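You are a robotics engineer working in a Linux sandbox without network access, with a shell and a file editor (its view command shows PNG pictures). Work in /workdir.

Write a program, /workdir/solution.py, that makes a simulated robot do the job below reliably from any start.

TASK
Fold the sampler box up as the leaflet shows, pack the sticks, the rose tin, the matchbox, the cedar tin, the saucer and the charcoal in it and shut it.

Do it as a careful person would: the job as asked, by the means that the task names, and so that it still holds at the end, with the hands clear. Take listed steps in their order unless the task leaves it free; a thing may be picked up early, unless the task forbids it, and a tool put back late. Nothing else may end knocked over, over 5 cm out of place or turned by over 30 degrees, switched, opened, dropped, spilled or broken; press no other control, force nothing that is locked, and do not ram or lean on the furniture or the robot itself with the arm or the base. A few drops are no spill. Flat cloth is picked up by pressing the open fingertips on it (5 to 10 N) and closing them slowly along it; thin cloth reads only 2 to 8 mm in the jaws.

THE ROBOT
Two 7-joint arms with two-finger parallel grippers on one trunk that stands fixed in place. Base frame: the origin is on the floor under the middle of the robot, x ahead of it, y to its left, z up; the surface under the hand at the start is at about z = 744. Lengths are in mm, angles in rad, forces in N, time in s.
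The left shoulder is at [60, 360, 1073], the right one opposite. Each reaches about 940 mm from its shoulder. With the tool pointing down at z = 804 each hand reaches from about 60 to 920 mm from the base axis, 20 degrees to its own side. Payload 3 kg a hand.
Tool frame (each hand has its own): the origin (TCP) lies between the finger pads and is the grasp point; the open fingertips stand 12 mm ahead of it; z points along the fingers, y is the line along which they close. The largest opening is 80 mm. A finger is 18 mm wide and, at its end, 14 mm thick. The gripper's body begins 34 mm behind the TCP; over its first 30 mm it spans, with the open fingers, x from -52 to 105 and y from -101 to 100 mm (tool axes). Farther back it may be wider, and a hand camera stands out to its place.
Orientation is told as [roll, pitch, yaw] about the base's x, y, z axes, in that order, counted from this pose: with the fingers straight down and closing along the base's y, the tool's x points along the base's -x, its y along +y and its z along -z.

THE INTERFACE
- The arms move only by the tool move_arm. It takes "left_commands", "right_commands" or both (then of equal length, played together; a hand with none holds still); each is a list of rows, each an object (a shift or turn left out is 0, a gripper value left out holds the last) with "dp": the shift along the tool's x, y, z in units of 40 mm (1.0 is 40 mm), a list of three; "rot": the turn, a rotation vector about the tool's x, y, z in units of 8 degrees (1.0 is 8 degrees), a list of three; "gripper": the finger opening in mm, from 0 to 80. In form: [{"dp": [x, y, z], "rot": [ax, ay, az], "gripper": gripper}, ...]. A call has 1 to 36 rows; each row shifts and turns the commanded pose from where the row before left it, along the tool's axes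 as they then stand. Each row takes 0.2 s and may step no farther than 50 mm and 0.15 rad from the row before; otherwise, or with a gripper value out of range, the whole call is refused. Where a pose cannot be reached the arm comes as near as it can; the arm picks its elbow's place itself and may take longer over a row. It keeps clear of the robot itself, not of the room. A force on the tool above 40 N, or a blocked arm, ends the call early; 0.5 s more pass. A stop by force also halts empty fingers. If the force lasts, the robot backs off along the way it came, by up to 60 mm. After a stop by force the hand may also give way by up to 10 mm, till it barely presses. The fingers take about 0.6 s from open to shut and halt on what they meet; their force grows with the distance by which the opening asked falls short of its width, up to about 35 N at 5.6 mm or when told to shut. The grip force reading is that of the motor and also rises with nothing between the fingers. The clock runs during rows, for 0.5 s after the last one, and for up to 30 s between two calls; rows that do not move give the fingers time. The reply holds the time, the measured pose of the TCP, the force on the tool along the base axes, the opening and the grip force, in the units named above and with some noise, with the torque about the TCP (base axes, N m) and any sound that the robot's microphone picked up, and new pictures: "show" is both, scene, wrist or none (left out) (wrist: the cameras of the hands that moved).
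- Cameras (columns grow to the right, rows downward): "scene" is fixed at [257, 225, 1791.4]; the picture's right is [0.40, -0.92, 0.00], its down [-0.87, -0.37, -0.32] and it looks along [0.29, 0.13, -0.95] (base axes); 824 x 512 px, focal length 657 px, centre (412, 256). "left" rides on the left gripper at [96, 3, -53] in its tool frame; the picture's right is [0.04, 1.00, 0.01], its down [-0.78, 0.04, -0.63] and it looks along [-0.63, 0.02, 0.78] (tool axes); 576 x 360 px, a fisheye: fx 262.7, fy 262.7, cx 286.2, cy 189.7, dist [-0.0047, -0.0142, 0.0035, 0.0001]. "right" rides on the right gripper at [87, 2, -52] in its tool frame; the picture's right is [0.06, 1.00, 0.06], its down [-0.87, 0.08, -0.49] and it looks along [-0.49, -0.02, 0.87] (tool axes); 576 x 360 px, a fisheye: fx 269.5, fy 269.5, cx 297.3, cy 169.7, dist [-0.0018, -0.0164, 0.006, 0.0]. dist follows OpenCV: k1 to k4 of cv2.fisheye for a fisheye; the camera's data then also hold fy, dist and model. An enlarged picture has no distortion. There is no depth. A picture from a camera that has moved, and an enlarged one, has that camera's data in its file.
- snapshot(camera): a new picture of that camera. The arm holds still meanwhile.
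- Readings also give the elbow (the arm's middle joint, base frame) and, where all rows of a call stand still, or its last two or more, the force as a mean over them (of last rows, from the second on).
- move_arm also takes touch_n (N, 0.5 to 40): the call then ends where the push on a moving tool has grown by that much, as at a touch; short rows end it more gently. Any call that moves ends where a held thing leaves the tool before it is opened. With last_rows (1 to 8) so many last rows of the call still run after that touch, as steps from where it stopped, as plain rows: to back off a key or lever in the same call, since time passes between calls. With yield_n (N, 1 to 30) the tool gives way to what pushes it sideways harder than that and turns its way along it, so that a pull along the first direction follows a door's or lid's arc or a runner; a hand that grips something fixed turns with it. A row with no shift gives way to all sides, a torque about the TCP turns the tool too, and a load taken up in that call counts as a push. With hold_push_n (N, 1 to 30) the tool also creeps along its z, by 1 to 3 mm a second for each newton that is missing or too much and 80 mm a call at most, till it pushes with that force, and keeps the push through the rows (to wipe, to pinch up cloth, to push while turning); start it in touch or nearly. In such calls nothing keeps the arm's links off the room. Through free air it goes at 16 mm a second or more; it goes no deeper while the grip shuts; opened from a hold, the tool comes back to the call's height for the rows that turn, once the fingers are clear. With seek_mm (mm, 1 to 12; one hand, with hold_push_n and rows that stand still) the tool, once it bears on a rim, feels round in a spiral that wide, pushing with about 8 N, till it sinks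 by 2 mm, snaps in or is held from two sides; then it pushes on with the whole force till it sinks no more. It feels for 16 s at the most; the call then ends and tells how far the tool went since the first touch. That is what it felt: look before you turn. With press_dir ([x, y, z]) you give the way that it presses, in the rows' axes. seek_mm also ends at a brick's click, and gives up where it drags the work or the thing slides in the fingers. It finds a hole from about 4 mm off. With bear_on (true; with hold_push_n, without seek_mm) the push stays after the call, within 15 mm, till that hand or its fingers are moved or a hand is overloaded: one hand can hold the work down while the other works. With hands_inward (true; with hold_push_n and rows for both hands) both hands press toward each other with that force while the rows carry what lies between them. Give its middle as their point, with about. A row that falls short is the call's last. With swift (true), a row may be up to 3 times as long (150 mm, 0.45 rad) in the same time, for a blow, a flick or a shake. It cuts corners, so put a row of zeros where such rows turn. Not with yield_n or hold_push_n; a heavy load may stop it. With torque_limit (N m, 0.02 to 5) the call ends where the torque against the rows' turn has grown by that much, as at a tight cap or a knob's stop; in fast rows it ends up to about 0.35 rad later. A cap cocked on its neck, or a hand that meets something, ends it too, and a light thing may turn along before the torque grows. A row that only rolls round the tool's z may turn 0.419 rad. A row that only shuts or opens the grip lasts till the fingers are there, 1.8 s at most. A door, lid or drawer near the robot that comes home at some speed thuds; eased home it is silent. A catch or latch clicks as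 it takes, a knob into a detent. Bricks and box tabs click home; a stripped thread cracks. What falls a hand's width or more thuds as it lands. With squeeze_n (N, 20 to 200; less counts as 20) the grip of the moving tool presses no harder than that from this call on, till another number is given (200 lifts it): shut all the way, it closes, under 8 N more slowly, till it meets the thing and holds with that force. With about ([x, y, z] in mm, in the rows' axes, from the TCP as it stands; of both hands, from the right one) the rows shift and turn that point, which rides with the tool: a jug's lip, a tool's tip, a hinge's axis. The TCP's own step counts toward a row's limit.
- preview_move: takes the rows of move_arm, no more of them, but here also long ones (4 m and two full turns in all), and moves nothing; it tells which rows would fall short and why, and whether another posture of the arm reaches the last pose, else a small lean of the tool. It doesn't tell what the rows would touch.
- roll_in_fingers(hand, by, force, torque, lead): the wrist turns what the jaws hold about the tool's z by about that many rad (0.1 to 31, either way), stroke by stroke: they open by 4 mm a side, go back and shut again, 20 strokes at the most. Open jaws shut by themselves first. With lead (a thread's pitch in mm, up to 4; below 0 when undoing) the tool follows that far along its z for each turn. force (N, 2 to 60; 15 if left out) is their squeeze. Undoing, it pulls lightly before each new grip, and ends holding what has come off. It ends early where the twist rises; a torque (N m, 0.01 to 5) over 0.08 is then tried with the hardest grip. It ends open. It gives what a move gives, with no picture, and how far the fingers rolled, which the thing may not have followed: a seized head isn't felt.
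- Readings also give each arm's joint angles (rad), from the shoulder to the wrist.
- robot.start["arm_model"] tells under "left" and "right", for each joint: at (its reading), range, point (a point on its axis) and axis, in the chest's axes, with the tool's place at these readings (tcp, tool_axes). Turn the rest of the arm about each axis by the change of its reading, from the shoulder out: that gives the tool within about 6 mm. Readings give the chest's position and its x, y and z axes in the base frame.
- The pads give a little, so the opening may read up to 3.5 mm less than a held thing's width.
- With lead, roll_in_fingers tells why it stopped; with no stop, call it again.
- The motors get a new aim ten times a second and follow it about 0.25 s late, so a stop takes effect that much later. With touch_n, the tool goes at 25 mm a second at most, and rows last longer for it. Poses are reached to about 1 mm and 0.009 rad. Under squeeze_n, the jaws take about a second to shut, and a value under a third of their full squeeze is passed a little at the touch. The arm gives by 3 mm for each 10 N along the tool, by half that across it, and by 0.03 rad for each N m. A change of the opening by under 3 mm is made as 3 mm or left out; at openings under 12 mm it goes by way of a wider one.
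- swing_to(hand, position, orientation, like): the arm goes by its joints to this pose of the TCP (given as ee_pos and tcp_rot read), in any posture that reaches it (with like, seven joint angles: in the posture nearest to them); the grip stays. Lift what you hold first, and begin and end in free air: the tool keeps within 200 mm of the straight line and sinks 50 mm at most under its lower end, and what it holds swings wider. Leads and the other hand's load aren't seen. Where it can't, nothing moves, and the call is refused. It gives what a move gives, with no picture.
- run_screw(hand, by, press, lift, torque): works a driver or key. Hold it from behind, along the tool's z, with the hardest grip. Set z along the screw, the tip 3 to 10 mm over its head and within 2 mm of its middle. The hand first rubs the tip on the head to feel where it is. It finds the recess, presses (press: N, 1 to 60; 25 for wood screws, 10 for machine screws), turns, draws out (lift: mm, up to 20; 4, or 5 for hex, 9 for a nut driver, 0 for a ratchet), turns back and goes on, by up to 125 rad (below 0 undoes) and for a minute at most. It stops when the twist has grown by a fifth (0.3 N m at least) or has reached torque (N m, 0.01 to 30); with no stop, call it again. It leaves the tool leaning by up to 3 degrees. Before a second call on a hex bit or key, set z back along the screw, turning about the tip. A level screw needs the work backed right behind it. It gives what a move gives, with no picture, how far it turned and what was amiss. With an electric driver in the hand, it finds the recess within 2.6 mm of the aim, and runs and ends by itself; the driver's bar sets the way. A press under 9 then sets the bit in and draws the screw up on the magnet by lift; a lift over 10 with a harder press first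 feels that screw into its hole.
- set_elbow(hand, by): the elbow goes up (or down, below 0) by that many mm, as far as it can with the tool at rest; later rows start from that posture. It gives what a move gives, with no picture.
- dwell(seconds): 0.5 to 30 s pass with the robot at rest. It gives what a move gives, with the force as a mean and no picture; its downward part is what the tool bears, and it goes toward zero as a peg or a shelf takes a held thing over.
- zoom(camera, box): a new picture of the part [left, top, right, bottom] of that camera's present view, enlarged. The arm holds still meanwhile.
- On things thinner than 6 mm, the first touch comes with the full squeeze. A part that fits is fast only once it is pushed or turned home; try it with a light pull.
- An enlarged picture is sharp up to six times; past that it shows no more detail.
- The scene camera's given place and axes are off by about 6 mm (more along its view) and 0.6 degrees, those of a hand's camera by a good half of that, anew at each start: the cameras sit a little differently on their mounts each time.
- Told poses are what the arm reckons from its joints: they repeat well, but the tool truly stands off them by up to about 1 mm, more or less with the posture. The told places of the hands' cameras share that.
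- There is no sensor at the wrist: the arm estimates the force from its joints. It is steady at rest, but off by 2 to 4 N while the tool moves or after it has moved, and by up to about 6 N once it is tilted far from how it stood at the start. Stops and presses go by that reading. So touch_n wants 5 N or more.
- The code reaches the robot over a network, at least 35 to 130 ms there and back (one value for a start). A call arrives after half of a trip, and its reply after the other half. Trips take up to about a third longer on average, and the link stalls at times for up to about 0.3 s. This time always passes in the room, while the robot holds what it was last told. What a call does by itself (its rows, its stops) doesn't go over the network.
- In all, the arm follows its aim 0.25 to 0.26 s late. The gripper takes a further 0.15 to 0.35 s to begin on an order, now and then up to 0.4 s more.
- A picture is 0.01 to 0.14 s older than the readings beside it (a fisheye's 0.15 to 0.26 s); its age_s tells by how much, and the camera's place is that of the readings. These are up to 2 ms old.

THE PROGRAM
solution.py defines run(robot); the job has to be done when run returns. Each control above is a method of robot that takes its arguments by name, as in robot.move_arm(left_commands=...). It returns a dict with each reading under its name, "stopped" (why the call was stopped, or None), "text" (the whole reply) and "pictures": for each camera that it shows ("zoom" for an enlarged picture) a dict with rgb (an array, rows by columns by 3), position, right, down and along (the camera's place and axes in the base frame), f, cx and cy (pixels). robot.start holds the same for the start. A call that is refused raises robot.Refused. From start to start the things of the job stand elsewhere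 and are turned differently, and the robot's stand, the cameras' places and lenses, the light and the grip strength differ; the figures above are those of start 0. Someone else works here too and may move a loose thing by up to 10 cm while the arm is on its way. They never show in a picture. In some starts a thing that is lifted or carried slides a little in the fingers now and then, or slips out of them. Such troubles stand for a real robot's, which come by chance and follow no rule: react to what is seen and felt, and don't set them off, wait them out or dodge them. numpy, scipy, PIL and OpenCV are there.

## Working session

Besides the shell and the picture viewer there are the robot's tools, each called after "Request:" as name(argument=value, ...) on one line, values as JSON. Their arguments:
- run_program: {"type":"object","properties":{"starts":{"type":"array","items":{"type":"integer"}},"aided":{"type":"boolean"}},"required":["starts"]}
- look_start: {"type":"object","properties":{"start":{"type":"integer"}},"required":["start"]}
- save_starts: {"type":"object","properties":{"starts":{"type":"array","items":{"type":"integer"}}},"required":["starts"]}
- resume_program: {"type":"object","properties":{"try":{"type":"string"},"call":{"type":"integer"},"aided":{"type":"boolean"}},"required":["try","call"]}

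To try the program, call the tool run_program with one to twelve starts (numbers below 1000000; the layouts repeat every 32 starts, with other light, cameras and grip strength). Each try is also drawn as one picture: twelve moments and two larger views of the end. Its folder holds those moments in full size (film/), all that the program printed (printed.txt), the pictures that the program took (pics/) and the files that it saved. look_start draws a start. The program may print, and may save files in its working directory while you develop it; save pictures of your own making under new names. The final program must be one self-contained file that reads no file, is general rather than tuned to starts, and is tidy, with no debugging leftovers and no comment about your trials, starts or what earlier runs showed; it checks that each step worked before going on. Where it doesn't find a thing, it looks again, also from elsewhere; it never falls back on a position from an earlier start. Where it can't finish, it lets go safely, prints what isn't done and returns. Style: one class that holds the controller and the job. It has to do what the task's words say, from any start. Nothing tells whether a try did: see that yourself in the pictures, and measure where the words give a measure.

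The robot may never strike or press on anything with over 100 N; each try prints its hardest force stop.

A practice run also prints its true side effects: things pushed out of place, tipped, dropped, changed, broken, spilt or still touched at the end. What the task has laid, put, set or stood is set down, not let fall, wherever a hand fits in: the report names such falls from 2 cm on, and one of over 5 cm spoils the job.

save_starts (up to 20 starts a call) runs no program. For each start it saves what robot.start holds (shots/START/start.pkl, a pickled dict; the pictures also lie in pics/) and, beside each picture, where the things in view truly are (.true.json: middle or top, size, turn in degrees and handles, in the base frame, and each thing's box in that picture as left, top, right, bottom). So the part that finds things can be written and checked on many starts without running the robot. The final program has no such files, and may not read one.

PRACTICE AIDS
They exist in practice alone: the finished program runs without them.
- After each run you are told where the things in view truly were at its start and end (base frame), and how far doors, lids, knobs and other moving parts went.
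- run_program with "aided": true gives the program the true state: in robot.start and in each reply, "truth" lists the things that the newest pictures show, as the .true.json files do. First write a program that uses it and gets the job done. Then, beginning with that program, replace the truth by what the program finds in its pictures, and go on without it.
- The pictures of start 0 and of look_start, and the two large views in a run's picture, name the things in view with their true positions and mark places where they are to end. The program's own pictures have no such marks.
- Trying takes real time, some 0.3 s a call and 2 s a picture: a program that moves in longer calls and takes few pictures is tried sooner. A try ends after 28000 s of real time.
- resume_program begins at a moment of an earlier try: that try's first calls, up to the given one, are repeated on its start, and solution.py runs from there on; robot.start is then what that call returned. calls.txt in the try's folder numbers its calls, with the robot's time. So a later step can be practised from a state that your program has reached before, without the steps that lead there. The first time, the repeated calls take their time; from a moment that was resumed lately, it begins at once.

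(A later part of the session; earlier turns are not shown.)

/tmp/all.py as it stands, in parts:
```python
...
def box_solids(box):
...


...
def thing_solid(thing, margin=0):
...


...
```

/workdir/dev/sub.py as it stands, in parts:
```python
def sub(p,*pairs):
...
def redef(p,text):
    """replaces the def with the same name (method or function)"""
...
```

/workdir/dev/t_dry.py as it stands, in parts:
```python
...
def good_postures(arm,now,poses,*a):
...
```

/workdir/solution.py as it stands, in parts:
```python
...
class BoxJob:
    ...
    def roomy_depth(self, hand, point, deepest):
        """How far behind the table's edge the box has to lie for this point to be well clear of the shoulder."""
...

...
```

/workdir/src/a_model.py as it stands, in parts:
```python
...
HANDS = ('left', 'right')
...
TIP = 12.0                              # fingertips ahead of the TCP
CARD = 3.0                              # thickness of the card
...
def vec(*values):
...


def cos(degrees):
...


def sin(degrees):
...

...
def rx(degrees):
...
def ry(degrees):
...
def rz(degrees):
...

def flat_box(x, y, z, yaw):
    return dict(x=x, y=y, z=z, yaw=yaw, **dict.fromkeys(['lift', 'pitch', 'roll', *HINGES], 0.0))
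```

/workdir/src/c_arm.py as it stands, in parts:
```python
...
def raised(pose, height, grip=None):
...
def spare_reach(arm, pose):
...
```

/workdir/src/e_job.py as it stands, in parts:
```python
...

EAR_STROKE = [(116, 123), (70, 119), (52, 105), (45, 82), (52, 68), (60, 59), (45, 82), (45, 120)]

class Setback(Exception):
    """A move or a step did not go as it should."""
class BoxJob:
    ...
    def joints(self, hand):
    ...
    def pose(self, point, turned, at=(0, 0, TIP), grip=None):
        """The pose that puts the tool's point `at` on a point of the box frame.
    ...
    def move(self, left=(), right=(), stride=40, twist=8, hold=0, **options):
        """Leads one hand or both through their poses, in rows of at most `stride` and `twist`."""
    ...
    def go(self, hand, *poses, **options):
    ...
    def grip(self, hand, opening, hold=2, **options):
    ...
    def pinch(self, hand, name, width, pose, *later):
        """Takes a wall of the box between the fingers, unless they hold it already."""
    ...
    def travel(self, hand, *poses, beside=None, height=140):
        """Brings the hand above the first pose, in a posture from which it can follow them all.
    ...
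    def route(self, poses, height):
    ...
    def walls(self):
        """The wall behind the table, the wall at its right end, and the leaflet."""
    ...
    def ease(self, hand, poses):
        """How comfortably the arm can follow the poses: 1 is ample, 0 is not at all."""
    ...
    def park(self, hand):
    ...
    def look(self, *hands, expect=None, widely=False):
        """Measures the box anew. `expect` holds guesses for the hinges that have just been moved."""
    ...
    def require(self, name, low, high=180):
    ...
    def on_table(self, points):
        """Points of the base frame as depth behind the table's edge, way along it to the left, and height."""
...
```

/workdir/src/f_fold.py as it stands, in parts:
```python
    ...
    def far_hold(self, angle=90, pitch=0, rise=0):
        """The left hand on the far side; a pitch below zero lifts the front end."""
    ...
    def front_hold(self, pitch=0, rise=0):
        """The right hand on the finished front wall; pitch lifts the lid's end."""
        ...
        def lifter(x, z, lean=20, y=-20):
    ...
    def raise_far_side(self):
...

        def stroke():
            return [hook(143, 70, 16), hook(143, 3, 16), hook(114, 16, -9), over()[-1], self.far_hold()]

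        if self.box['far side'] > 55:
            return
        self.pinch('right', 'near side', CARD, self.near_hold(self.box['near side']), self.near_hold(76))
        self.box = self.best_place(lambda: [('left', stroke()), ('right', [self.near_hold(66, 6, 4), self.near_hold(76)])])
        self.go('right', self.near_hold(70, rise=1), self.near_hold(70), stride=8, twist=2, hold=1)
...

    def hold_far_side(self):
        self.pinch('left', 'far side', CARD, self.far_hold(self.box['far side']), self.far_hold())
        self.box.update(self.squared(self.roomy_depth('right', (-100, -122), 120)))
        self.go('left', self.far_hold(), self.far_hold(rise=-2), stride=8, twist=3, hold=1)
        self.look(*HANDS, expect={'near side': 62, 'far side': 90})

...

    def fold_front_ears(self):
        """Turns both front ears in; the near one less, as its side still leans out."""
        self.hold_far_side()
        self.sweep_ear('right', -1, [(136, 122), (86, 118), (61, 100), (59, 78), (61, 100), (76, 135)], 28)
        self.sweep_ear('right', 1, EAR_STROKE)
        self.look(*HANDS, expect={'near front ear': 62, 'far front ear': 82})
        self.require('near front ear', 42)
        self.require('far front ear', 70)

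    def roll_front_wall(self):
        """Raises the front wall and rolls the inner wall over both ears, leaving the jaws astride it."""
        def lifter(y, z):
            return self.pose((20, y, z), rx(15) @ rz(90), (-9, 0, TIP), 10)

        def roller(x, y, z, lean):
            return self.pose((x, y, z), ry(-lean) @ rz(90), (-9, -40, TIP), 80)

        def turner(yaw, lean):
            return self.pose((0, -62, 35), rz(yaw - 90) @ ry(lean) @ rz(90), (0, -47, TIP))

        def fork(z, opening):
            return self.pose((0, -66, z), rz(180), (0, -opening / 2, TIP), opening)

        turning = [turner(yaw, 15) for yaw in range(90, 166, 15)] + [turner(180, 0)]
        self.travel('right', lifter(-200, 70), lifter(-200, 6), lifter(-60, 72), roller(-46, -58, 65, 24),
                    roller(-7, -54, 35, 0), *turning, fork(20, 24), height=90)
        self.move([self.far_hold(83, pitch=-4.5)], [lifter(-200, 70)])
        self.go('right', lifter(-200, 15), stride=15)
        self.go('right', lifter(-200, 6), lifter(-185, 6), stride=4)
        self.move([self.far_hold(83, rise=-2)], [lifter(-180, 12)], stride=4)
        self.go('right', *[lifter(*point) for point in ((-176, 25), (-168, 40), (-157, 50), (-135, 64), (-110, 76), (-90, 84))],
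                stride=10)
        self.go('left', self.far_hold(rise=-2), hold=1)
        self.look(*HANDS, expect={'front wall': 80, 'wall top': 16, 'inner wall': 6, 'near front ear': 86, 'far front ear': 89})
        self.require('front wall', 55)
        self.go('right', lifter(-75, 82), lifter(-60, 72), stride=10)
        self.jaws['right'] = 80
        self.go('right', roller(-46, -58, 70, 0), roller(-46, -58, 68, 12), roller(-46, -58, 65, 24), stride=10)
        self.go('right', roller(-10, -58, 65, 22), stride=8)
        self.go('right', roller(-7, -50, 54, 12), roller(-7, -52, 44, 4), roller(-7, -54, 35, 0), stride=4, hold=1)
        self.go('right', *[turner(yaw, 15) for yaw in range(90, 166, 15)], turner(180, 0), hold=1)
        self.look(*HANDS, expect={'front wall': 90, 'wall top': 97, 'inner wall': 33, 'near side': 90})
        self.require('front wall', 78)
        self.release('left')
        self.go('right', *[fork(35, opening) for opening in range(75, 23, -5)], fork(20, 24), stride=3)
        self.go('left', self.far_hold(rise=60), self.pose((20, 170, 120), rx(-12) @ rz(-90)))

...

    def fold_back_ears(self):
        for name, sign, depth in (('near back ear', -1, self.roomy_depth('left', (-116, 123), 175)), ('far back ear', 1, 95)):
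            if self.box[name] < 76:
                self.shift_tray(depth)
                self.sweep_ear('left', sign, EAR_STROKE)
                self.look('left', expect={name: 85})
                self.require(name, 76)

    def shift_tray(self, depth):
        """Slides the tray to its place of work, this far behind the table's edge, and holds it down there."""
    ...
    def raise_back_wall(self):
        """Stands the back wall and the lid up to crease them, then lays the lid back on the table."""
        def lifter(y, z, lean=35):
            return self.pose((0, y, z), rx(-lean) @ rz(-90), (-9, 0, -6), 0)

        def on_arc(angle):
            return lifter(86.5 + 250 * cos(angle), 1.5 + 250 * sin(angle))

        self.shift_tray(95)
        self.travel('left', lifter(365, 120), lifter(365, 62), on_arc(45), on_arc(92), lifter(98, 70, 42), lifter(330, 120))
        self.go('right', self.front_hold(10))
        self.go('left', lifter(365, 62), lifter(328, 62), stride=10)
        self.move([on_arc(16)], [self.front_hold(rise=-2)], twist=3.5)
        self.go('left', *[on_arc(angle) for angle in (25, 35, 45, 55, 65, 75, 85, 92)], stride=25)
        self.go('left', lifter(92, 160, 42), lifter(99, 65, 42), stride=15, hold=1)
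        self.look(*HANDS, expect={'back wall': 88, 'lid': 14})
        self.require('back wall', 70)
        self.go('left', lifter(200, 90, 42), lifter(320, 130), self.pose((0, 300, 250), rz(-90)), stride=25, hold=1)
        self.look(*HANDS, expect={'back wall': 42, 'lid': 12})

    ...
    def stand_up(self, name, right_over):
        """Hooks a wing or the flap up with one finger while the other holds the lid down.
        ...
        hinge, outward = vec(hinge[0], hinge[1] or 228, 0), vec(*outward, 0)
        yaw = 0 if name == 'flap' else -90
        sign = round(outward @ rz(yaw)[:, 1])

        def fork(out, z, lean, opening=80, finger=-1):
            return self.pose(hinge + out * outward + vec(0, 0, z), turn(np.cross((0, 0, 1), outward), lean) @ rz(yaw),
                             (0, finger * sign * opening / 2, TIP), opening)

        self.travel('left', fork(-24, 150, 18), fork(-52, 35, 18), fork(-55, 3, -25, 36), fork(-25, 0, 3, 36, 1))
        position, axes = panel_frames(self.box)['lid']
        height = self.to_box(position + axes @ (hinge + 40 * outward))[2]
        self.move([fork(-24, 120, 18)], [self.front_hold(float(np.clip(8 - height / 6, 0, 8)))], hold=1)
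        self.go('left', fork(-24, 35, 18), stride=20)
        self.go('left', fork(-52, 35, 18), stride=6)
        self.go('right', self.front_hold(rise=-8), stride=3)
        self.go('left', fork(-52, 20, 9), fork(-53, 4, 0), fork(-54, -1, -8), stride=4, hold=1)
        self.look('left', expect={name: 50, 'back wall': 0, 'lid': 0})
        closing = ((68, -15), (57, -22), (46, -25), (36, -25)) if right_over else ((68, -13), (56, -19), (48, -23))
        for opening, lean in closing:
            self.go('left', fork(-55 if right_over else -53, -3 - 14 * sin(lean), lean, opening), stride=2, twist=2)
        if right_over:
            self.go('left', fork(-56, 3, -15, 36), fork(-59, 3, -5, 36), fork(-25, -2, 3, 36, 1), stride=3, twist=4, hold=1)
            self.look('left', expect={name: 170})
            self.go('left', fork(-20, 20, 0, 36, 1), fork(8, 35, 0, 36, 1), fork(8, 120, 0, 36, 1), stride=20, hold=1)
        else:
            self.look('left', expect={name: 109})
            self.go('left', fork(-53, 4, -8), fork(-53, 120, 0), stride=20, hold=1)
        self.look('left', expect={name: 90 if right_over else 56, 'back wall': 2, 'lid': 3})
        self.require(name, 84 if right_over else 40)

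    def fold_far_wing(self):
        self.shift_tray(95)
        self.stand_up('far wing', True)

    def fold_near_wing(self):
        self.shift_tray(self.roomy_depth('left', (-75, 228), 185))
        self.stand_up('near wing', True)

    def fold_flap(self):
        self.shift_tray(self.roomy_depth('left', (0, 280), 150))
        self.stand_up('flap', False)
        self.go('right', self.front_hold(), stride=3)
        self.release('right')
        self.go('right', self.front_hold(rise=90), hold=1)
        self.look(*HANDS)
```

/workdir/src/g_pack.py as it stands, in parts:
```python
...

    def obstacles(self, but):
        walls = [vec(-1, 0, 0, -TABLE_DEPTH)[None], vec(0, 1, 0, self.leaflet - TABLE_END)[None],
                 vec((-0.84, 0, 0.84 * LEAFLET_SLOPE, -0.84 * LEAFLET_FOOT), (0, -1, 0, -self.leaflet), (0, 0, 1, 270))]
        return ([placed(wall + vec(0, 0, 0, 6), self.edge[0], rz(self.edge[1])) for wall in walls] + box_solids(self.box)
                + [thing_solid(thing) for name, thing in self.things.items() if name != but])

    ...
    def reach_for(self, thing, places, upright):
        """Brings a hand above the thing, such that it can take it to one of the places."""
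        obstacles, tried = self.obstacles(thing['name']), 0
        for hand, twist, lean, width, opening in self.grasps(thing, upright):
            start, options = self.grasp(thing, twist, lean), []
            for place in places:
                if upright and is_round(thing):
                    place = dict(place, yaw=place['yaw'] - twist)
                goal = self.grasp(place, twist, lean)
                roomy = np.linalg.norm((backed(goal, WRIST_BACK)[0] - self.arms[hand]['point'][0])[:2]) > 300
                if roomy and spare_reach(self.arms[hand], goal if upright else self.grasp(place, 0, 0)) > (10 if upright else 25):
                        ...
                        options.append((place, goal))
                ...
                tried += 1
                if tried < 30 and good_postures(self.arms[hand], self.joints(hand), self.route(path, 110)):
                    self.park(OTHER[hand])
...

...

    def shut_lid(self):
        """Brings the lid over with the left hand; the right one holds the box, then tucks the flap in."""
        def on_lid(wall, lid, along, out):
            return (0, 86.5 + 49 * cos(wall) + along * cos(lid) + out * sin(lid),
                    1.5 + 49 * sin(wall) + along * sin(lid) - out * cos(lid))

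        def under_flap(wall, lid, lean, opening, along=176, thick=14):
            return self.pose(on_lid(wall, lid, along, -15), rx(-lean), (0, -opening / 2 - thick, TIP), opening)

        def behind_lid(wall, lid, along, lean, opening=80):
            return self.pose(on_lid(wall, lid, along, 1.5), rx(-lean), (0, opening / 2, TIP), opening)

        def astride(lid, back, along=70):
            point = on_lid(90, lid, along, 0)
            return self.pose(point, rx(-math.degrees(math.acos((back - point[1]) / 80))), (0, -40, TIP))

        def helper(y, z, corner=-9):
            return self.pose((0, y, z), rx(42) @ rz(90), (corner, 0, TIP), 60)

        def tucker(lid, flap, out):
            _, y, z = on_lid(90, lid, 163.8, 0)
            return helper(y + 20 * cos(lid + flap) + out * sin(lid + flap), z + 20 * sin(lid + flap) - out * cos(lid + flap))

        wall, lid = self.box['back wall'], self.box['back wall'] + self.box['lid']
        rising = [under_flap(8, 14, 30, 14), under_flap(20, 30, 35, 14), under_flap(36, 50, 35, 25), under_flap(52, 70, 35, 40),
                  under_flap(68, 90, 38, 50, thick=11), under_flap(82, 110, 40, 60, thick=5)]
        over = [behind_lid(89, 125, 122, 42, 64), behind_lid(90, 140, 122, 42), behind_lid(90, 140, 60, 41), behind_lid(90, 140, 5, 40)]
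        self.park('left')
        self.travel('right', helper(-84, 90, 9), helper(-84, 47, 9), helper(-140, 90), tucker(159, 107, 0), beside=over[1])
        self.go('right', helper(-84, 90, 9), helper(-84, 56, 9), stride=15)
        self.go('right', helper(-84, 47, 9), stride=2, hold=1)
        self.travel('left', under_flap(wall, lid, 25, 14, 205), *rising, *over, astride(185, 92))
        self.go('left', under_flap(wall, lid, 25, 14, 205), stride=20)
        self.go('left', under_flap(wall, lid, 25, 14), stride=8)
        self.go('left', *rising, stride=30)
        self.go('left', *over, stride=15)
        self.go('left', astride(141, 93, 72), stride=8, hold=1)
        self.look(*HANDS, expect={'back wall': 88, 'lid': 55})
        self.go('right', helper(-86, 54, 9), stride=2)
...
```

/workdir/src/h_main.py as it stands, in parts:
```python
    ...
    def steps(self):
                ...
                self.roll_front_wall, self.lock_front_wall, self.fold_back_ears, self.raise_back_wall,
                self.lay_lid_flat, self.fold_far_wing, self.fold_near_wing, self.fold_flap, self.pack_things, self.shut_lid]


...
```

```bash
cd /workdir; cat dev/build dev/hook.py dev/lg dev/sub.py dev/t_dry.py dev/fits
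```

```text
#!/bin/bash
# build [final] | build [TRY CALL [NEXTSTEP]] ; env STOP=step, X=extra.py
cd /workdir
if [ "$1" = final ]; then cat src/*.py > solution.py; else cat src/*.py dev/hook.py $X > solution.py
[ -n "$STOP" ] && echo "STOP='$STOP'" >> solution.py
[ -n "$2" ] && python3 -c "
import pickle
s=pickle.loads(pickle.load(open('runs/$1/states.pkl','rb'))[$2])
if '$3': s['next']='$3'
print('STATE=',repr(pickle.dumps(s)))" >> solution.py; fi
python3 -m py_compile solution.py


# ---- dev only ----
import pickle, time, traceback, sys
np.set_printoptions(suppress=True, precision=1, linewidth=200)
STATE=None; STOP=None; MAXFAIL=3
TN={'near side':'left side','far side':'right side','near front ear':'left front ear','far front ear':'right front ear','near back ear':'left back ear','far back ear':'right back ear','near wing':'left lid wing','far wing':'right lid wing','flap':'lid flap'}
SH={n:''.join(w[0] for w in n.split()).upper() if ' ' in n else n for n in HINGES}; SH['far wing']='FWg'; SH['near wing']='NWg'
f1=lambda v:'['+' '.join('%.1f'%x for x in v)+']'
f0=lambda v:'['+' '.join('%.0f'%x for x in v)+']'
class Counted:
    def __init__(s,robot,n): s._r=robot; s.n=n; s.start=robot.start; s.Refused=robot.Refused; s.truth={}; s.seen=set(); s.take(robot.start); s.log=open('log.txt','w')
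    def p(s,*a): print(*a,file=s.log,flush=True)
    def take(s,r):
        for t in r.get('truth') or []: s.truth[t['name']]=t; s.seen.add(t['name'])
    def __getattr__(s,k):
        f=getattr(s._r,k)
        def g(**kw):
            s.n+=1
            try: r=f(**kw)
            except s.Refused as e: s.p('  ! refused',k,str(e)[:200]); raise
            s.take(r)
            if k in ('move_arm','swing_to'):
                extra=[l for l in r['text'].split('\n') if not l.startswith(('time','left_','right_','chest','left joints','right joints','stops so far','stopped in'))]
                if extra: s.p('  ! #%d'%s.n,str(extra)[:260])
            return r
        return g
class Dev(BoxJob):
    def p(s,*a): s.robot.p(*a)
    def where(s):
        f=sys._getframe(2)
        while f.f_code.co_name in ('go','grip','move','travel','touch','release','close_on'): f=f.f_back
        return '%s:%d'%(f.f_code.co_name[:14],f.f_lineno-f.f_code.co_firstlineno)
    def hand(s,h):
        p,R=s.measured(h); return '%s%s F%s w%.1f'%(h[0],f0(s.to_box(p+R[:,2]*12)),f0(rz(-s.box['yaw'])@s.force(h)),s.opening(h))
    def move(s,left=(),right=(),**k):
        try: return super().move(left,right,**k)
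        finally: s.p('    m #%d'%s.robot.n,s.where(),*[s.hand(h) for h,w in zip(HANDS,(left,right)) if w or np.linalg.norm(s.force(h))>7],'c%.0f'%clearance(*[balls(s.arms[h],s.joints(h)[None]) for h in HANDS])[0])
    def travel(s,h,*a,**k):
        super().travel(h,*a,**k); s.p('    m #%d travel'%s.robot.n,s.hand(h),f1(s.reading[h+'_joint angles']),f0(s.reading[h+'_elbow']))
    def view(s,name,picture=None):
        v=super().view(name,picture); s.robot.views=getattr(s.robot,'__dict__').get('views',[])+[v]; return v
    def report(s,tag,extra=''):
        T=s.robot.truth; seen=s.robot.seen; o=[]
        if 'sampler box' in seen:
            t=T['sampler box']; o.append('err%s y%.1f'%(f1(s.to_box(vec(*t['centre']))-(0,0,1.5)),t['yaw']-s.box['yaw'])+(' TILT%d'%t['tilt'] if t['tilt'] else ''))
        for n in HINGES:
            k='sampler box '+TN.get(n,n); t=T[k]['now'] if k in seen else None
            shown=s.robot.__dict__.setdefault('shown',{}); old=shown.get(n,(0,0)); cur=(s.box[n],old[1] if t is None else t)
            if max(abs(cur[0]-old[0]),abs(cur[1]-old[1]))>2.5: shown[n]=cur; o.append('%s=%.0f'%(SH[n],s.box[n])+('' if t is not None and abs(t-s.box[n])<1.6 else '?' if t is None else '(%.0f)'%t))
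        s.p('  L #%d'%s.robot.n,tag,extra,*o)
        V=s.robot.__dict__.get('views',[]); ims=[]
        for v in V:
            cam=corrected(v,s.errors[v['name']]); im=v['rgb'].copy(); ids,px,nr,kind=expected_edges(cam,s.box,v['blockers']); off=seek_edges(v,px,nr,kind,np.full(len(px),4.))
            for p,o_ in zip(px,off): cv2.circle(im,tuple(np.int32(p*16).tolist()),14,(0,255,0) if abs(o_)<3 else (0,80,255),-1,shift=4)
            cv2.putText(im,'%d %s'%(s.robot.n,tag),(4,14),0,.5,(255,255,0),1); ims.append(cv2.resize(im,(576,360)))
        if ims: cv2.imwrite('fit%03d.jpg'%s.robot.n,np.hstack(ims[-4:])[:,:,::-1])
        if V: pickle.dump(dict(views=[{k:x for k,x in v.items() if k not in ('materials','brightness')} for v in V],box=s.box,before=getattr(s,'before',None),errors=s.errors,edge=s.edge,truth={k:T[k] for k in seen}),open('look%03d.pkl'%s.robot.n,'wb'))
        s.robot.views=[]; s.robot.seen=set()
    def look(s,*hands,**k):
        s.robot.seen=set(); s.robot.views=[]; b=dict(s.box); s.before=(b,k); r=super().look(*hands,**k)
        s.report(s.where(),'%.2f mv%s'%(r,f0([*(rz(-b['yaw'])@vec(s.box['x']-b['x'],s.box['y']-b['y'],0))[:2],s.box['yaw']-b['yaw']]))); return r
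    def terr(s,t):
        T=s.robot.truth.get(t['name'])
        if not T or t['name'] not in s.robot.seen: return t['name'][:3]+'?'
        return t['name'][:3]+f1(rz(-s.box['yaw'])@(vec(*T['centre'])-t['foot']-(0,0,t['size'][2]/2)))+('' if is_round(t) else 'y%.0f'%wrap(T['yaw']-t['yaw'],180))+(' TILT%d'%T['tilt'] if T['tilt'] else '')
    def keep(s,kind,**k):
        V=s.robot.__dict__.get('views',[])
        if V: pickle.dump(dict(view={a:x for a,x in s.cameras(V[-1:])[0].items() if a not in ('materials','brightness')},box=s.box,truth={a:s.robot.truth[a] for a in s.robot.seen},**k),open('%s%03d.pkl'%(kind,s.robot.n),'wb'))
        s.robot.views=[]; s.robot.seen=set()
    def spot_things(s,names):
        try: super().spot_things(names)
        finally: s.p('  S #%d'%s.robot.n,*[s.terr(s.things[n]) for n in names if n in s.things]); s.keep('spot')
    def look_at(s,h,seen):
        s.robot.seen=set(); t=seen
        try: t=super().look_at(h,seen); return t
        finally: s.p('  A #%d'%s.robot.n,h[0],s.terr(t),'mv%.0f'%np.linalg.norm(t['foot']-seen['foot'])); s.keep('at',seen=seen,thing=t)
    def offset_in_hand(s,h,t,g):
        s.robot.seen=set(); o=super().offset_in_hand(h,t,g); held=dict(t,foot=t['foot']+s.measured(h)[0]-g[0])
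        s.p('  H #%d'%s.robot.n,f1(rz(-s.box['yaw'])@o),s.terr(dict(held,foot=held['foot']+o)),'w%.1f'%s.opening(h)); s.keep('held',thing=held,pose=s.measured(h)); return o
    def let_go(s):
        e=sys.exc_info()[1]; s.p('!! SETBACK',str(e)[:150],[(f.name,f.lineno) for f in traceback.extract_tb(e.__traceback__)[1:4]] if e else '')
        s.peek('setback',*HANDS,'scene'); s.fails=getattr(s,'fails',0)+1
        if s.fails>MAXFAIL: raise RuntimeError('dev stop')
        super().let_go()
    def pack(s,n):
        super().pack(n); s.robot.seen=set(); s.view(min(HANDS,key=lambda h:np.linalg.norm(s.to_box(s.aim[h][0])))); s.p('  P #%d'%s.robot.n,*[s.terr(s.things[k]) for k in (s.packed if len(s.packed)==6 else [n])]); s.keep('packed',things=s.things)
    def survey(s):
        super().survey(); s.report('survey','edge %.0f skew %.1f leaf %.0f'%(s.from_edge(),s.box['yaw']-s.edge[1],s.leaflet)+('(%s)'%f0(s.on_table(vec(*s.robot.truth['box leaflet']['centre']))[:2]-(0,210)) if 'box leaflet' in s.robot.truth else ''))
def run(robot):
    st=pickle.loads(STATE) if STATE else None
    robot=Counted(robot,st['n'] if st else 0); states={}
    if st: job=Dev.__new__(Dev); job.__dict__.update(st['job']); job.robot=robot; job.reading=robot.start
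    else: job=Dev(robot)
    t0=time.time()
    try:
        for k,step in enumerate(job.steps()):
            if st and step.__name__!=st['next'] and not states: continue
            if k and (states or not st): job.reading=robot.dwell(seconds=0.5)
            states[robot.n]=pickle.dumps(dict(n=robot.n,next=step.__name__,job={a:b for a,b in job.__dict__.items() if a not in ('robot','reading')}))
            robot.p('==',step.__name__,'MARK',robot.n,'%.0fs'%(time.time()-t0))
            if step.__name__==STOP: break
            job.attempt(step)
        else:
            job.reading=robot.dwell(seconds=0.5); robot.p('== END MARK',robot.n,'%.0fs'%(time.time()-t0))
            states[robot.n]=pickle.dumps(dict(n=robot.n,next=None,job={a:b for a,b in job.__dict__.items() if a not in ('robot','reading')}))
    except Exception as e:
        robot.p('!! FAIL',repr(e),[(f.name,f.lineno) for f in traceback.extract_tb(e.__traceback__)[1:]])
        for h in HANDS: robot.p('  ! q',h,job.reading[h+'_joint angles'])
        robot.views=[]; robot.seen=set(); [job.view(n) for n in (*HANDS,'scene')]; job.report('fail')
    finally: pickle.dump(states,open('states.pkl','wb'))
def peek(s,tag,*cams):
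    s.robot.seen=set(); s.robot.views=[]; [s.view(c) for c in cams or HANDS]; s.report(tag)
Dev.peek=peek
#!/bin/bash
# lg [N last runs] : short logs ; env M=1 shows moves, FROM=step, T=tail lines
cd /workdir; for D in $(ls -d runs/* | tail -${1:-1}); do echo "#### $D"; sed -n "/${FROM:-==}/,\$p" $D/log.txt | ( [ -n "$M" ] && cat || grep -v '^    m' ) | cut -c1-${CUT:-230} | tail -${T:-200}; tail -3 $D/printed.txt | cut -c1-200; done
def sub(p,*pairs):
    p='/workdir/'+p; s=open(p).read()
    for a,b in zip(pairs[::2],pairs[1::2]):
        assert s.count(a)==1,(s.count(a),a)
        s=s.replace(a,b)
    open(p,'w').write(s)
def redef(p,text):
    """replaces the def with the same name (method or function)"""
    import re
    p='/workdir/'+p; s=open(p).read(); text=text.strip('\n'); m=re.match(r'( *)def (\w+)',text); ind,name=m.groups()
    a=re.search(r'^%sdef %s\('%(ind,name),s,re.M); assert a,name
    e=re.search(r'\n+(?= {0,%d}\S)|\n*\Z'%len(ind),s[a.end():])
    open(p,'w').write(s[:a.start()]+text+s[a.end()+e.start():])
# kinematic dry run of the job on all layouts
from load import *
import traceback
ED=pickle.load(open('/workdir/dev/edges.pkl','rb'))
class Fake:
    class Refused(Exception): pass
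    def __init__(s,st):
        s.start=st; s.A={h:arm_of(st,h) for h in HANDS}; s.q={h:s.A[h]['at'][None].copy() for h in HANDS}; s.w={h:80 for h in HANDS}
        s.cmd={h:tuple(x[0] for x in forward(s.A[h],s.q[h])[:2]) for h in HANDS}; s.worst={}; s.tag=''; s.t=0
    def note(s,k,v):
        if v<s.worst.get((s.tag,k),1e9): s.worst[s.tag,k]=v
    def check(s):
        B={h:balls(s.A[h],s.q[h]) for h in HANDS}; s.note('clear',clearance(B['left'],B['right'])[0]-40)
        for h in HANDS:
            q=s.q[h][0]; s.note('lim'+h[0],(np.minimum(q-s.A[h]['range'][:,0],s.A[h]['range'][:,1]-q).min()-.1)*100)
            p,R=s.cmd[h]; C=np.array([(x,y,z) for x,y,z in ((30,100,-34),(-30,100,-34),(30,-100,-34),(-30,-100,-34),(-52,0,-36),(112,0,-48),(0,100,-100),(0,-100,-100))])@R.T+p
            X=(C-s.e[0])@rz(s.e[1])[:,0]; Y=(C-s.e[0])@rz(s.e[1])[:,1]; Z=C[:,2]-s.e[0][2]
            s.note('leaf'+h[0],np.where((Y>s.leaf-4)&(Z<270),(316+.65*Z-X)*.84-5,99).min()); s.note('plat'+h[0],np.hypot(np.maximum(C[:,0]-165,0),np.maximum(C[:,2]-740,0)).min()-10)
    def reply(s,stopped=None):
        r=dict(stopped=stopped,text='')
        for h in HANDS:
            p,R=(x[0] for x in forward(s.A[h],s.q[h])[:2])
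            r.update({h+'_ee_pos':p,h+'_tcp_rot':Rotation.from_matrix(R@DOWN).as_euler('xyz'),h+'_wrist_force':(0,0,0),h+'_grip_width':s.w[h],h+'_joint angles':s.q[h][0]})
        return r
    def move_arm(s,**k):
        rows={h:k[h+'_commands'] for h in HANDS if h+'_commands' in k}; s.t+=.6
        for rr in zip(*rows.values()):
            s.t+=.2
            for h,r in zip(rows,rr):
                p,R=s.cmd[h]; s.cmd[h]=(p+R@vec(*r['dp'])*40,R@rotation(np.radians(vec(*r['rot'])*8))); s.w[h]=r['gripper']
                q,m=solve(s.A[h],s.q[h],s.cmd[h],3); s.note('jump'+h[0],(.6-abs(q-s.q[h]).max())*100); s.q[h]=q
            s.check()
        return s.reply()
    def swing_to(s,hand,position,orientation,like):
        s.q[hand]=np.array([like]); s.cmd[hand]=(vec(*position),Rotation.from_euler('xyz',orientation).as_matrix()@DOWN); s.check(); s.t+=2; return s.reply()
    def dwell(s,seconds): return s.reply()
_gp=good_postures; _cf=comfort; LAST={}
def comfort(arm,joints,other):
    _,_,pt,J=forward(arm,joints); e=pt[:,3]-arm['point'][0]
    LAST['t'].append(np.array([np.minimum(joints-arm['range'][:,0],arm['range'][:,1]-joints).min(1),np.linalg.svd(J,compute_uv=False)[:,-1],clearance(balls(arm,joints),other) if other else 99+0*e[:,0],pt[:,3,1],e[:,2],LAST['m'][:len(e)]*-1 if len(LAST['m'])==len(e) else 0*e[:,0]])); LAST['q']=joints
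    c=_cf(arm,joints,other); LAST['c'].append(c+100*LAST['t'][-1][5]); return c
_so=solve
def solve(*a): r=_so(*a); LAST['m']=r[1]; return r
def good_postures(arm,now,poses,*a):
    LAST.update(t=[],c=[]); r=_gp(arm,now,poses,*a)
    if not r and a and len(sys.argv)>1:
        if not LAST['t']: print('   no IK, spare',[round(spare_reach(arm,p)) for p in poses])
        else: c=np.array(LAST['c']); k=c.min(0).argmax(); print('   lim,sv,clear,ey,ez,miss',np.array(LAST['t'])[:,:,k].min(0).round(3).tolist(),'at',c[:,k].argmin(),'of',len(c),LAST['q'][k],[round(spare_reach(arm,p)) for p in poses])
    return r
import load; load.comfort=comfort; load.solve=solve; load.good_postures=good_postures
class Dry(BoxJob):
    def spot_things(s,names):
        s.park('left'); mid=(s.leaflet-TABLE_END+s.station-150)/2; s.travel('right',s.within_reach('right',(s.table_point(260,mid,290),rz(s.edge[1])@DOWN,None)))
    def look_at(s,h,seen): s.notes.append(h[0].upper()*(h=='left')+seen['name'][:2]); return seen
    def offset_in_hand(s,*a): return np.zeros(3)
    def tilted_point(s,*a,**k): return 135.5,50,25
    def close_on(s,h,name,*a,**k): s.grip(h,0); s.holds[h]=name,0
    def touch(s,h,pose,force=8,stride=4): s.go(h,pose,stride=stride); return stride<2
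    def require(s,*a): pass
    def look(s,*h,expect=None,**k): s.box.update(expect or {}); return 1
def dry(n):
    st,T=shot(n); f=Fake(st); j=Dry(f); j.box=truebox(T); j.edge=f.e=(ED[n][0]+7*rz(ED[n][1])[:,0],ED[n][1]); o=[]; j.notes=[]
    j.things={k:dict(name=k,size=THINGS[k][0],yaw=T[k]['yaw'],foot=vec(*T[k]['centre'][:2],j.box['z'])) for k in THINGS}; j.edge[0][2]=j.box['z']
    j.leaflet=f.leaf=find_leaflet([mkview(st['pictures'][c],c,j.box) for c in HANDS],j.edge); j.station=j.on_table(j.to_base((0,0,0)))[1]; j.station+=j.toward_middle(50)
    for h,y,sg in (('left',200,-1),('right',-130,1)): j.travel(h,j.within_reach(h,j.pose((0,y,100),rz(sg*90))))
    for step in j.steps()[1:]:
        f.tag=step.__name__
        try: step()
        except Setback as e: o.append('FAIL %s %s %s'%(f.tag,e,[x.lineno for x in traceback.extract_tb(e.__traceback__)[1:3]])); break
    return '%d %.0fs '%(n,f.t)+' '.join([','.join(j.notes)]+o+['%s:%s%.0f'%(a[-9:],b,v) for (a,b),v in f.worst.items() if v<0])
if __name__=='__main__':
    from multiprocessing import Pool
    for l in Pool(2).imap(dry,[int(a) for a in sys.argv[1:]] or range(32)): print(l,flush=True)
#!/bin/bash
# fits RUN(or -) cols width n1 n2 ... ; n may be 96l / 96r
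cd /workdir; D=$1; [ "$D" = - ] && D=$(ls runs | tail -1); shift
python3 - $D "$@" <<'E'
import sys,cv2,numpy as np,glob
D,cols,W=sys.argv[1],int(sys.argv[2]),int(sys.argv[3]); ims=[]
for a in sys.argv[4:] or [f[-7:-4] for f in sorted(glob.glob(f'runs/{D}/fit*.jpg'))]:
    d=D
    if ':' in a: d,a=a.split(':')
    im=cv2.imread('runs/%s/fit%03d.jpg'%(d,int(a.rstrip('lrs')))); p=[im[:,k:k+576] for k in range(0,im.shape[1],576)]
    ims+=[p[min('lrs'.index(a[-1]),len(p)-1)]] if a[-1] in 'lrs' else p
ims=[cv2.resize(i,(W,W*360//576),interpolation=cv2.INTER_AREA) for i in ims]
while len(ims)%cols: ims.append(ims[0]*0)
cv2.imwrite('out/a.png',np.vstack([np.hstack(ims[i:i+cols]) for i in range(0,len(ims),cols)]))
E
```

```bash
cd /workdir/dev; cat > /tmp/ed.py <<'E'
from sub import *
F='src/f_fold.py'; E='src/e_job.py'; G='src/g_pack.py'; H='src/h_main.py'; A='src/a_model.py'
sub(E,"EAR_STROKE = [(116, 123), (70, 119), (52, 105), (45, 82), (52, 68), (60, 59), (45, 82), (45, 120)]",
"""EAR_WAY = [(116, 123), (70, 119), (52, 105), (45, 82), (52, 68), (60, 59), (45, 82), (45, 120)]
LEANING_EAR_WAY = [(136, 122), (86, 118), (61, 100), (59, 78), (61, 100), (76, 135)]""")
redef(E,'''
    def lean_to_reach(self, hand, pose_at, least=0, most=45):
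        """The smallest lean with which pose_at(lean) is in reach."""
        return next((lean for lean in range(least, most) if spare_reach(self.arms[hand], pose_at(lean)) > 14), most)
''')
sub(F,"def hold_far_side(self):","def shift_blank(self):")
redef(F,'''
    def shift_blank(self, *strokes):
        """Takes the blank by its far side to a place where the right hand can make these strokes."""
        self.pinch('left', 'far side', CARD, self.far_hold(self.box['far side']), self.far_hold())
        self.box = self.best_place(lambda: [('left', [self.far_hold()])] + [('right', stroke()) for stroke in strokes])
        self.go('left', self.far_hold(), self.far_hold(rise=-2), stride=8, twist=3, hold=1)
        self.look(*HANDS, expect={'near side': 62, 'far side': 90})

    def ear_stroke(self, hand, sign, way=EAR_WAY, height=20):
        """Poses with which the shut fingers push an ear round; the way is given for the far back ear."""
        end = 1 if hand == 'left' else -1

        def pusher(x, y, z):
            def leaning(lean):
                return self.pose((sign * x, end * y, z), ry(-lean) @ rx(-15 * end) @ rz(-90 * end), grip=0)
            return leaning(self.lean_to_reach(hand, leaning, most=15))

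        return [pusher(*way[0], 80), *[pusher(x, y, height) for x, y in way], pusher(*way[-1], 80)]
''')
redef(F,'''
    def sweep_ear(self, hand, stroke):
        self.travel(hand, *stroke, height=90)
        self.go(hand, raised(stroke[0], -15, 0), hold=2)
        self.go(hand, stroke[1], stride=20)
        self.go(hand, *stroke[2:], stride=12, hold=1)
''')
redef(F,'''
    def fold_front_ears(self):
        """Turns both front ears in; the near one less, as its side still leans out."""
        def near():
            return self.ear_stroke('right', -1, LEANING_EAR_WAY, 28)

        def far():
            return self.ear_stroke('right', 1)

        for name, stroke, least, rest in (('near front ear', near, 42, 62), ('far front ear', far, 70, 82)):
            if self.box[name] < least:
                self.shift_blank(stroke)
                self.sweep_ear('right', stroke())
                self.look(*HANDS, expect={name: rest})
                self.require(name, least)
''')
sub(F,'''        turning = [turner(yaw, 15) for yaw in range(90, 166, 15)] + [turner(180, 0)]
        self.travel('right', lifter(-200, 70), lifter(-200, 6), lifter(-60, 72), roller(-46, -58, 65, 24),
                    roller(-7, -54, 35, 0), *turning, fork(20, 24), height=90)
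''','''        def turning():
            return [turner(yaw, 15) for yaw in range(90, 166, 15)] + [turner(180, 0)]

        def stroke():
            return [lifter(-200, 70), lifter(-200, 6), lifter(-60, 72), roller(-46, -58, 65, 24), roller(-7, -54, 35, 0),
                    *turning(), fork(20, 24)]

        self.shift_blank(stroke)
        self.travel('right', *stroke(), height=90)
''',"self.go('right', *[turner(yaw, 15) for yaw in range(90, 166, 15)], turner(180, 0), hold=1)","self.go('right', *turning(), hold=1)")
redef(F,'''
    def fold_back_ears(self):
        for name, sign in (('near back ear', -1), ('far back ear', 1)):
            if self.box[name] < 76:
                self.shift_tray(lambda: [('left', self.ear_stroke('left', sign))])
                self.sweep_ear('left', self.ear_stroke('left', sign))
                self.look('left', expect={name: 85})
                self.require(name, 76)
''')
redef(F,'''
    def shift_tray(self, tasks):
        """Slides the tray to a place that suits the tasks, and holds it down there."""
        now, hold = self.box, self.front_hold()
        self.box = goal = self.best_place(lambda: tasks() + [('right', [self.front_hold(), self.front_hold(10)])])
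        there = self.front_hold(), self.front_hold(10)
        self.box = now
        self.pinch('right', 'front wall', 3 * CARD, hold, *there)
        self.go('right', hold, stride=3)
        self.box = goal
        self.go('right', self.front_hold(), stride=10, twist=2)
        self.go('right', self.front_hold(rise=-5), stride=3, hold=1)
        self.look(*HANDS)
''')
sub(F,'''        self.shift_tray(95)
        self.travel('left', lifter(365, 120), lifter(365, 62), on_arc(45), on_arc(92), lifter(98, 70, 42), lifter(330, 120))
''','''        def stroke():
            return [lifter(365, 120), lifter(365, 62), on_arc(45), on_arc(92), lifter(98, 70, 42), lifter(330, 120),
                    self.pose((0, 300, 250), rz(-90)), self.pose((0, 330, 0), rz(-90)), self.pose((0, 147, 0), rz(-90))]

        self.shift_tray(lambda: [('left', stroke())])
        self.travel('left', *stroke())
''','''        self.travel('left', fork(-24, 150, 18), fork(-52, 35, 18), fork(-55, 3, -25, 36), fork(-25, 0, 3, 36, 1))
''','''        def stroke():
            return [fork(-40, 110, 0), fork(-24, 70, 18), fork(-52, 35, 18), fork(-55, 3, -25, 36), fork(-25, 0, 3, 36, 1),
                    fork(8, 35, 0, 36, 1), fork(-10, 120, 0, 36, 1)]

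        self.shift_tray(lambda: [('left', stroke())])
        self.travel('left', *stroke(), height=120)
''',"self.move([fork(-24, 120, 18)], [self","self.move([fork(-24, 100, 14)], [self",
"self.go('left', fork(-24, 35, 18), stride=20)","self.go('left', fork(-24, 70, 18), fork(-24, 35, 18), stride=20)",
"fork(8, 35, 0, 36, 1), fork(8, 120, 0, 36, 1), stride=20","fork(8, 35, 0, 36, 1), fork(8, 70, 0, 36, 1), stroke()[-1], stride=20",
"""        self.shift_tray(95)
        self.stand_up('far wing'""","        self.stand_up('far wing'",
"        self.shift_tray(self.roomy_depth('left', (-75, 228), 185))\n","",
"""        self.shift_tray(self.roomy_depth('left', (0, 280), 150))
        self.stand_up('flap', False)
""","""        self.stand_up('flap', False)

    def set_for_packing(self):
        self.shift_tray(self.shutting_strokes)
""")
redef(G,'''
    def obstacles(self, but):
        return self.walls() + box_solids(self.box) + [thing_solid(thing) for name, thing in self.things.items() if name != but]
''')
sub(G,"if tried < 30 and good_postures(self.arms[hand], self.joints(hand), self.route(path, 110)):","if tried < 30 and self.ease(hand, path) > 0.15:")
sub(A,"def flat_box(",'''def on_lid(wall, lid, along, out):
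    """A point on the lid's middle line, in the box frame, where back wall and lid have these slopes."""
    return (0, 86.5 + 49 * cos(wall) + along * cos(lid) + out * sin(lid),
            1.5 + 49 * sin(wall) + along * sin(lid) - out * cos(lid))


def flat_box(''')
redef(G,'''
    def shut_lid(self):
        """Brings the lid over with the left hand; the right one holds the box, then tucks the flap in."""
        wall, lid = self.box['back wall'], self.box['back wall'] + self.box['lid']
        astride, helper, tucker = self.astride_lid, self.helper, self.on_flap
        strokes = dict(self.shutting_strokes())
        self.park('left')
        self.travel('right', *strokes['right'], beside=self.behind_lid(90, 140, 122, 42))
        self.go('right', helper(-84, 90, 9), hold=1)
        self.travel('left', *strokes['left'])
        self.grip('left', 14, hold=1)
        self.look(*HANDS)
        self.go('right', helper(-84, 90, 9), helper(-84, 56, 9), stride=15)
        self.go('right', helper(-84, 47, 9), stride=2, hold=1)
        self.go('left', self.under_flap(wall, lid, 25, 14, 205), stride=20)
        self.go('left', self.under_flap(wall, lid, 25, 14), stride=8)
        self.go('left', *self.lid_rising(), stride=30)
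        self.go('left', *self.lid_coming_over(), stride=15)
        self.go('left', astride(141, 93, 72), stride=8, hold=1)
        self.look(*HANDS, expect={'back wall': 88, 'lid': 55})
        self.go('right', helper(-86, 54, 9), stride=2)
        self.go('right', helper(-110, 60, 9), helper(-140, 90))
        self.go('left', astride(150, 90, 72), astride(159, 87, 71), stride=8)
        self.go('right', helper(-125, 120), tucker(159, 56, 20), hold=1)
        self.look(*HANDS, expect={'back wall': 88, 'lid': 72, 'flap': 56})
        self.go('right', tucker(159, 56, 2), tucker(159, 80, 0), tucker(159, 107, -3), stride=5, hold=1)
        self.move([astride(lid, 87) for lid in (163, 167, 173)],
                  [tucker(163, 107, -3), tucker(167, 107, -3), tucker(167, 95, -3)], stride=2)
        self.go('right', helper(-120, 80), helper(-200, 150))
        self.go('left', astride(176, 90), astride(185, 92), stride=2, hold=1)
        self.go('left', astride(172, 96), stride=3)
        self.go('left', self.pose((0, 130, 120), rx(-25), (0, 40, TIP)), stride=10, hold=1)
        self.look(*HANDS, expect={'back wall': 88, 'lid': 94, 'flap': 85})
        if self.box['back wall'] + self.box['lid'] < 177:
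            raise Setback('the lid does not stay shut')
        for hand in HANDS:
            self.park(hand)
''')
sub(G,"    def shut_lid(self):",'''    def under_flap(self, wall, lid, lean, opening, along=176, thick=14):
        """The left hand with its front finger behind the flap."""
        return self.pose(on_lid(wall, lid, along, -15), rx(-lean), (0, -opening / 2 - thick, TIP), opening)

    def behind_lid(self, wall, lid, along, lean, opening=80):
        """The left hand with its front finger on the lid's outside."""
        return self.pose(on_lid(wall, lid, along, 1.5), rx(-lean), (0, opening / 2, TIP), opening)

    def astride_lid(self, lid, back, along=70):
        """The left hand with one finger on the lid and the other behind the back wall, at Y = back."""
        point = on_lid(90, lid, along, 0)
        return self.pose(point, rx(-math.degrees(math.acos((back - point[1]) / 80))), (0, -40, TIP))

    def helper(self, y, z, corner=-9):
        """The right hand, leaning away from the left one."""
        return self.pose((0, y, z), rx(42) @ rz(90), (corner, 0, TIP), 60)

    def on_flap(self, lid, flap, out):
        _, y, z = on_lid(90, lid, 163.8, 0)
        return self.helper(y + 20 * cos(lid + flap) + out * sin(lid + flap), z + 20 * sin(lid + flap) - out * cos(lid + flap))

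    def lid_rising(self):
        return [self.under_flap(wall, lid, lean, opening, thick=thick) for wall, lid, lean, opening, thick in (
            (8, 14, 30, 14, 14), (20, 30, 35, 14, 14), (36, 50, 35, 25, 14), (52, 70, 35, 40, 14), (68, 90, 38, 50, 11),
            (82, 110, 40, 60, 5))]

    def lid_coming_over(self):
        return [self.behind_lid(*stage) for stage in ((89, 125, 122, 42, 64), (90, 140, 122, 42), (90, 140, 60, 41), (90, 140, 5, 40))]

    def shutting_strokes(self):
        return [('left', [self.under_flap(2, 5, 25, 14, 205), *self.lid_rising(), *self.lid_coming_over(), self.astride_lid(185, 92)]),
                ('right', [self.helper(-84, 90, 9), self.helper(-84, 47, 9), self.helper(-140, 90), self.on_flap(159, 107, 0)])]

    def shut_lid(self):''')
sub(H,"self.fold_flap, self.pack_things, self.shut_lid]","self.fold_flap, self.set_for_packing,\n                self.pack_things, self.shut_lid]")
sub('dev/t_dry.py',"    def require(s,*a): pass","""    def require(s,*a): pass
    def best_place(s,t):
        b=super().best_place(t); d=s.on_table(vec(b['x'],b['y'],0))[0]; k=b['yaw']-s.edge[1]; n='%.0f'%d+('/%.0f'%k if abs(k)>1 else '')
        s.notes.append('.' if n==getattr(s,'ln',0) else n); s.ln=n; return b""","','.join(j.notes)","','.join(j.notes).replace(',.','.')")
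E
python3 /tmp/ed.py 2>&1 | tail -3 || true; PYTHONPATH=. python3 /tmp/ed.py; cat load.py; time OMP_NUM_THREADS=1 timeout 550 python3 -u t_dry.py
```

```text
  File "/tmp/ed.py", line 1, in <module>
    from sub import *
ModuleNotFoundError: No module named 'sub'
import glob, pickle, json, time, sys, os
_s=''.join(open(_f).read() for _f in sorted(glob.glob('/workdir/src/*.py'))); open('/tmp/all.py','w').write(_s); exec(compile(_s,'/tmp/all.py','exec'))
np.set_printoptions(suppress=True, precision=1, linewidth=200)
def shot(n):
    st=pickle.load(open(f'/workdir/shots/{n}/start.pkl','rb')); T={}
    for c in ('scene','left','right'):
        for t in json.load(open(f'/workdir/shots/{n}/pics/000_{c}.true.json'))['things']: T[t['name']]=t
    return st,T
def loadpic(f):
    c=json.load(open(f[:-4]+'.json')); c={k:(np.array(v) if isinstance(v,list) else v) for k,v in c.items()}; c['rgb']=cv2.imread(f)[:,:,::-1].copy(); return c
def truebox(T):
    b=T['sampler box']; return flat_box(b['centre'][0],b['centre'][1],(b['centre'][2]-1.5+b['foot_top_z'][0]+b['foot_top_z'][1]-3)/3,b['yaw'])
def tile(ims,cols,out='/workdir/out/a.png',W=None):
    if W: ims=[cv2.resize(i,(W,int(i.shape[0]*W/i.shape[1])),interpolation=cv2.INTER_AREA) for i in ims]
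    H=max(i.shape[0] for i in ims); Wd=max(i.shape[1] for i in ims); o=[]
    for i in ims:
        c=np.zeros((H,Wd,3),np.uint8); c[:i.shape[0],:i.shape[1]]=i; o.append(c)
    while len(o)%cols: o.append(o[0]*0)
    cv2.imwrite(out,np.vstack([np.hstack(o[i:i+cols]) for i in range(0,len(o),cols)])[:,:,::-1])
def mkview(c,name,box,blockers=()):
    white=palette_of(c,box,list(blockers),[vec(0,.03),vec(.12,.28)])
    return dict(c,name=name,materials=materials(c['rgb'],white),brightness=c['rgb'][...,1:].astype(np.float32).mean(2),blockers=list(blockers))
def draw(view,box,err,k=2):
    cam=corrected(view,err); im=cv2.resize(view['rgb'],None,fx=k,fy=k,interpolation=cv2.INTER_CUBIC)
    ids,px,nr,kind=expected_edges(cam,box,view['blockers']); off=seek_edges(view,px,nr,kind,np.full(len(px),3.))
    for p,o,q in zip(px,off,kind): cv2.circle(im,tuple(np.int32(((p+.5)*k-.5)*16).tolist()),24,((0,255,0) if not q else (0,255,255)) if abs(o)<2 else (0,0,255),-1,shift=4)
    return im
0 576s ro,sa,95.,75.,145,95,145,120,95/-24,145.,Lst,Lst,ro,Lma,Lma,Lce,Lsa,ch
1 515s ch,95..........,st,ro,ma,ce,ce,sa,ch
2 520s ce,95...,145,95..,170..,st,ro,ma,ce,sa,ch,ch
3 373s 75/-8,95/-16,95,145,170,95..,170..,st,ro,ma FAIL pack_things no hand can bring the cedar tin into the box [1648, 1641] near_side:platr-6
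4 553s sa,ch,95..........,st,ro,ro,ma,ce,ce,sa,ch
5 535s ce,95..........,st,ro,ro,ma,ma,ce,sa,ch
6 436s 95,120,95........,st,ro,ma,ce,sa,ch FAIL shut_lid the right arm has no posture for the next move [1692, 905]
7 557s st,sa,ch,95..........,st,ro,ma,ma,ce,sa,ch
8 516s ro,ce,95..........,st,ro,ma,ce,sa,ch shut_lid:clear-1
9 488s ma,95,95/-16,95........,st,ro,ma,ce,sa,ch FAIL shut_lid the right hand fell short [1713, 846] ear_space:jumpr-2 shut_lid:limr-10
10 376s 95,75/-24,75.,95...,120..,st,ro,ma,ce FAIL pack_things no hand can bring the saucer into the box [1648, 1641] ck_things:limr-1
11 359s st,ce,95..........,st FAIL pack_things no hand can bring the rose tin into the box [1648, 1641]
12 428s ro,95..........,st,ro,ma,ce,sa FAIL pack_things no hand can bring the charcoal into the box [1648, 1641] near_side:clear-5
13 480s 95...,145,95..,170..,st,ro,ma,ce,sa,ch
14 516s ch,95..........,st,ro,ma,ce,ce,sa,ch
15 515s sa,ch,95..,75....,120..,st,ro,ma,ce,sa,ch shut_lid:clear-0
16 361s ch,95.......,120..,st,ro FAIL pack_things no hand can bring the matchbox into the box [1648, 1641]
17 499s st,95...,120,95..,145..,st,ro,ma,ce,sa,ch
18 502s ma,95...,170,95,170,120,170/-8,190.,st,ro,ma,ce,sa,ch back_ears:liml-0 near_wing:liml-3
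19 458s ma,95,145,95........,st,ro,ma,ce,sa,ch FAIL shut_lid the right arm has no posture for the next move [1692, 905]
20 516s ma,ce,95.......,120..,st,ro,ma,ce,sa,ch
21 499s 95..........,st,ro,ma,ce,sa,ch,ch shut_lid:clear-5
22 578s Lch,95...,170,95,145,120,170/-8,170.,Lst,Lro,ro,Lma,Lma,Lce,Lsa,Lch,ch
23 519s ma,95...,145,95..,170..,st,ro,ma,ce,ce,sa,ch
24 538s ma,sa,95...,120,95..,145..,st,ro,ma,ce,sa,ch,ch near_side:leafr-5
25 481s 95...,170,95,120.,170/-8,170.,st,ro,ma,ce,sa,ch
26 519s ce,ch,95,75/-24,75,145,170,95,120.,170/-8,170.,st,ro,ma,ce,sa,ch ck_things:limr-3
27 488s ro,95,75.........,st,ro,ma,ce,sa,ch FAIL shut_lid the right hand fell short [1713, 846] shut_lid:limr-10
28 501s sa,95...,145,95..,170..,st,ro,ma,ce,sa,ch
29 497s ma,95.........,120,st,ro,ma,ce,sa,ch
30 344s 95...,145,95..,145.,75,st,ro FAIL pack_things no hand can bring the matchbox into the box [1648, 1641]
31 497s 95..........,st,ro,ma,ce,ce,sa,ch
real	2m19.090s
user	4m32.263s
sys	0m0.381s
```

```bash
cd /workdir; dev/build; wc solution.py
```

```text
  1871  11494 100221 solution.py
```

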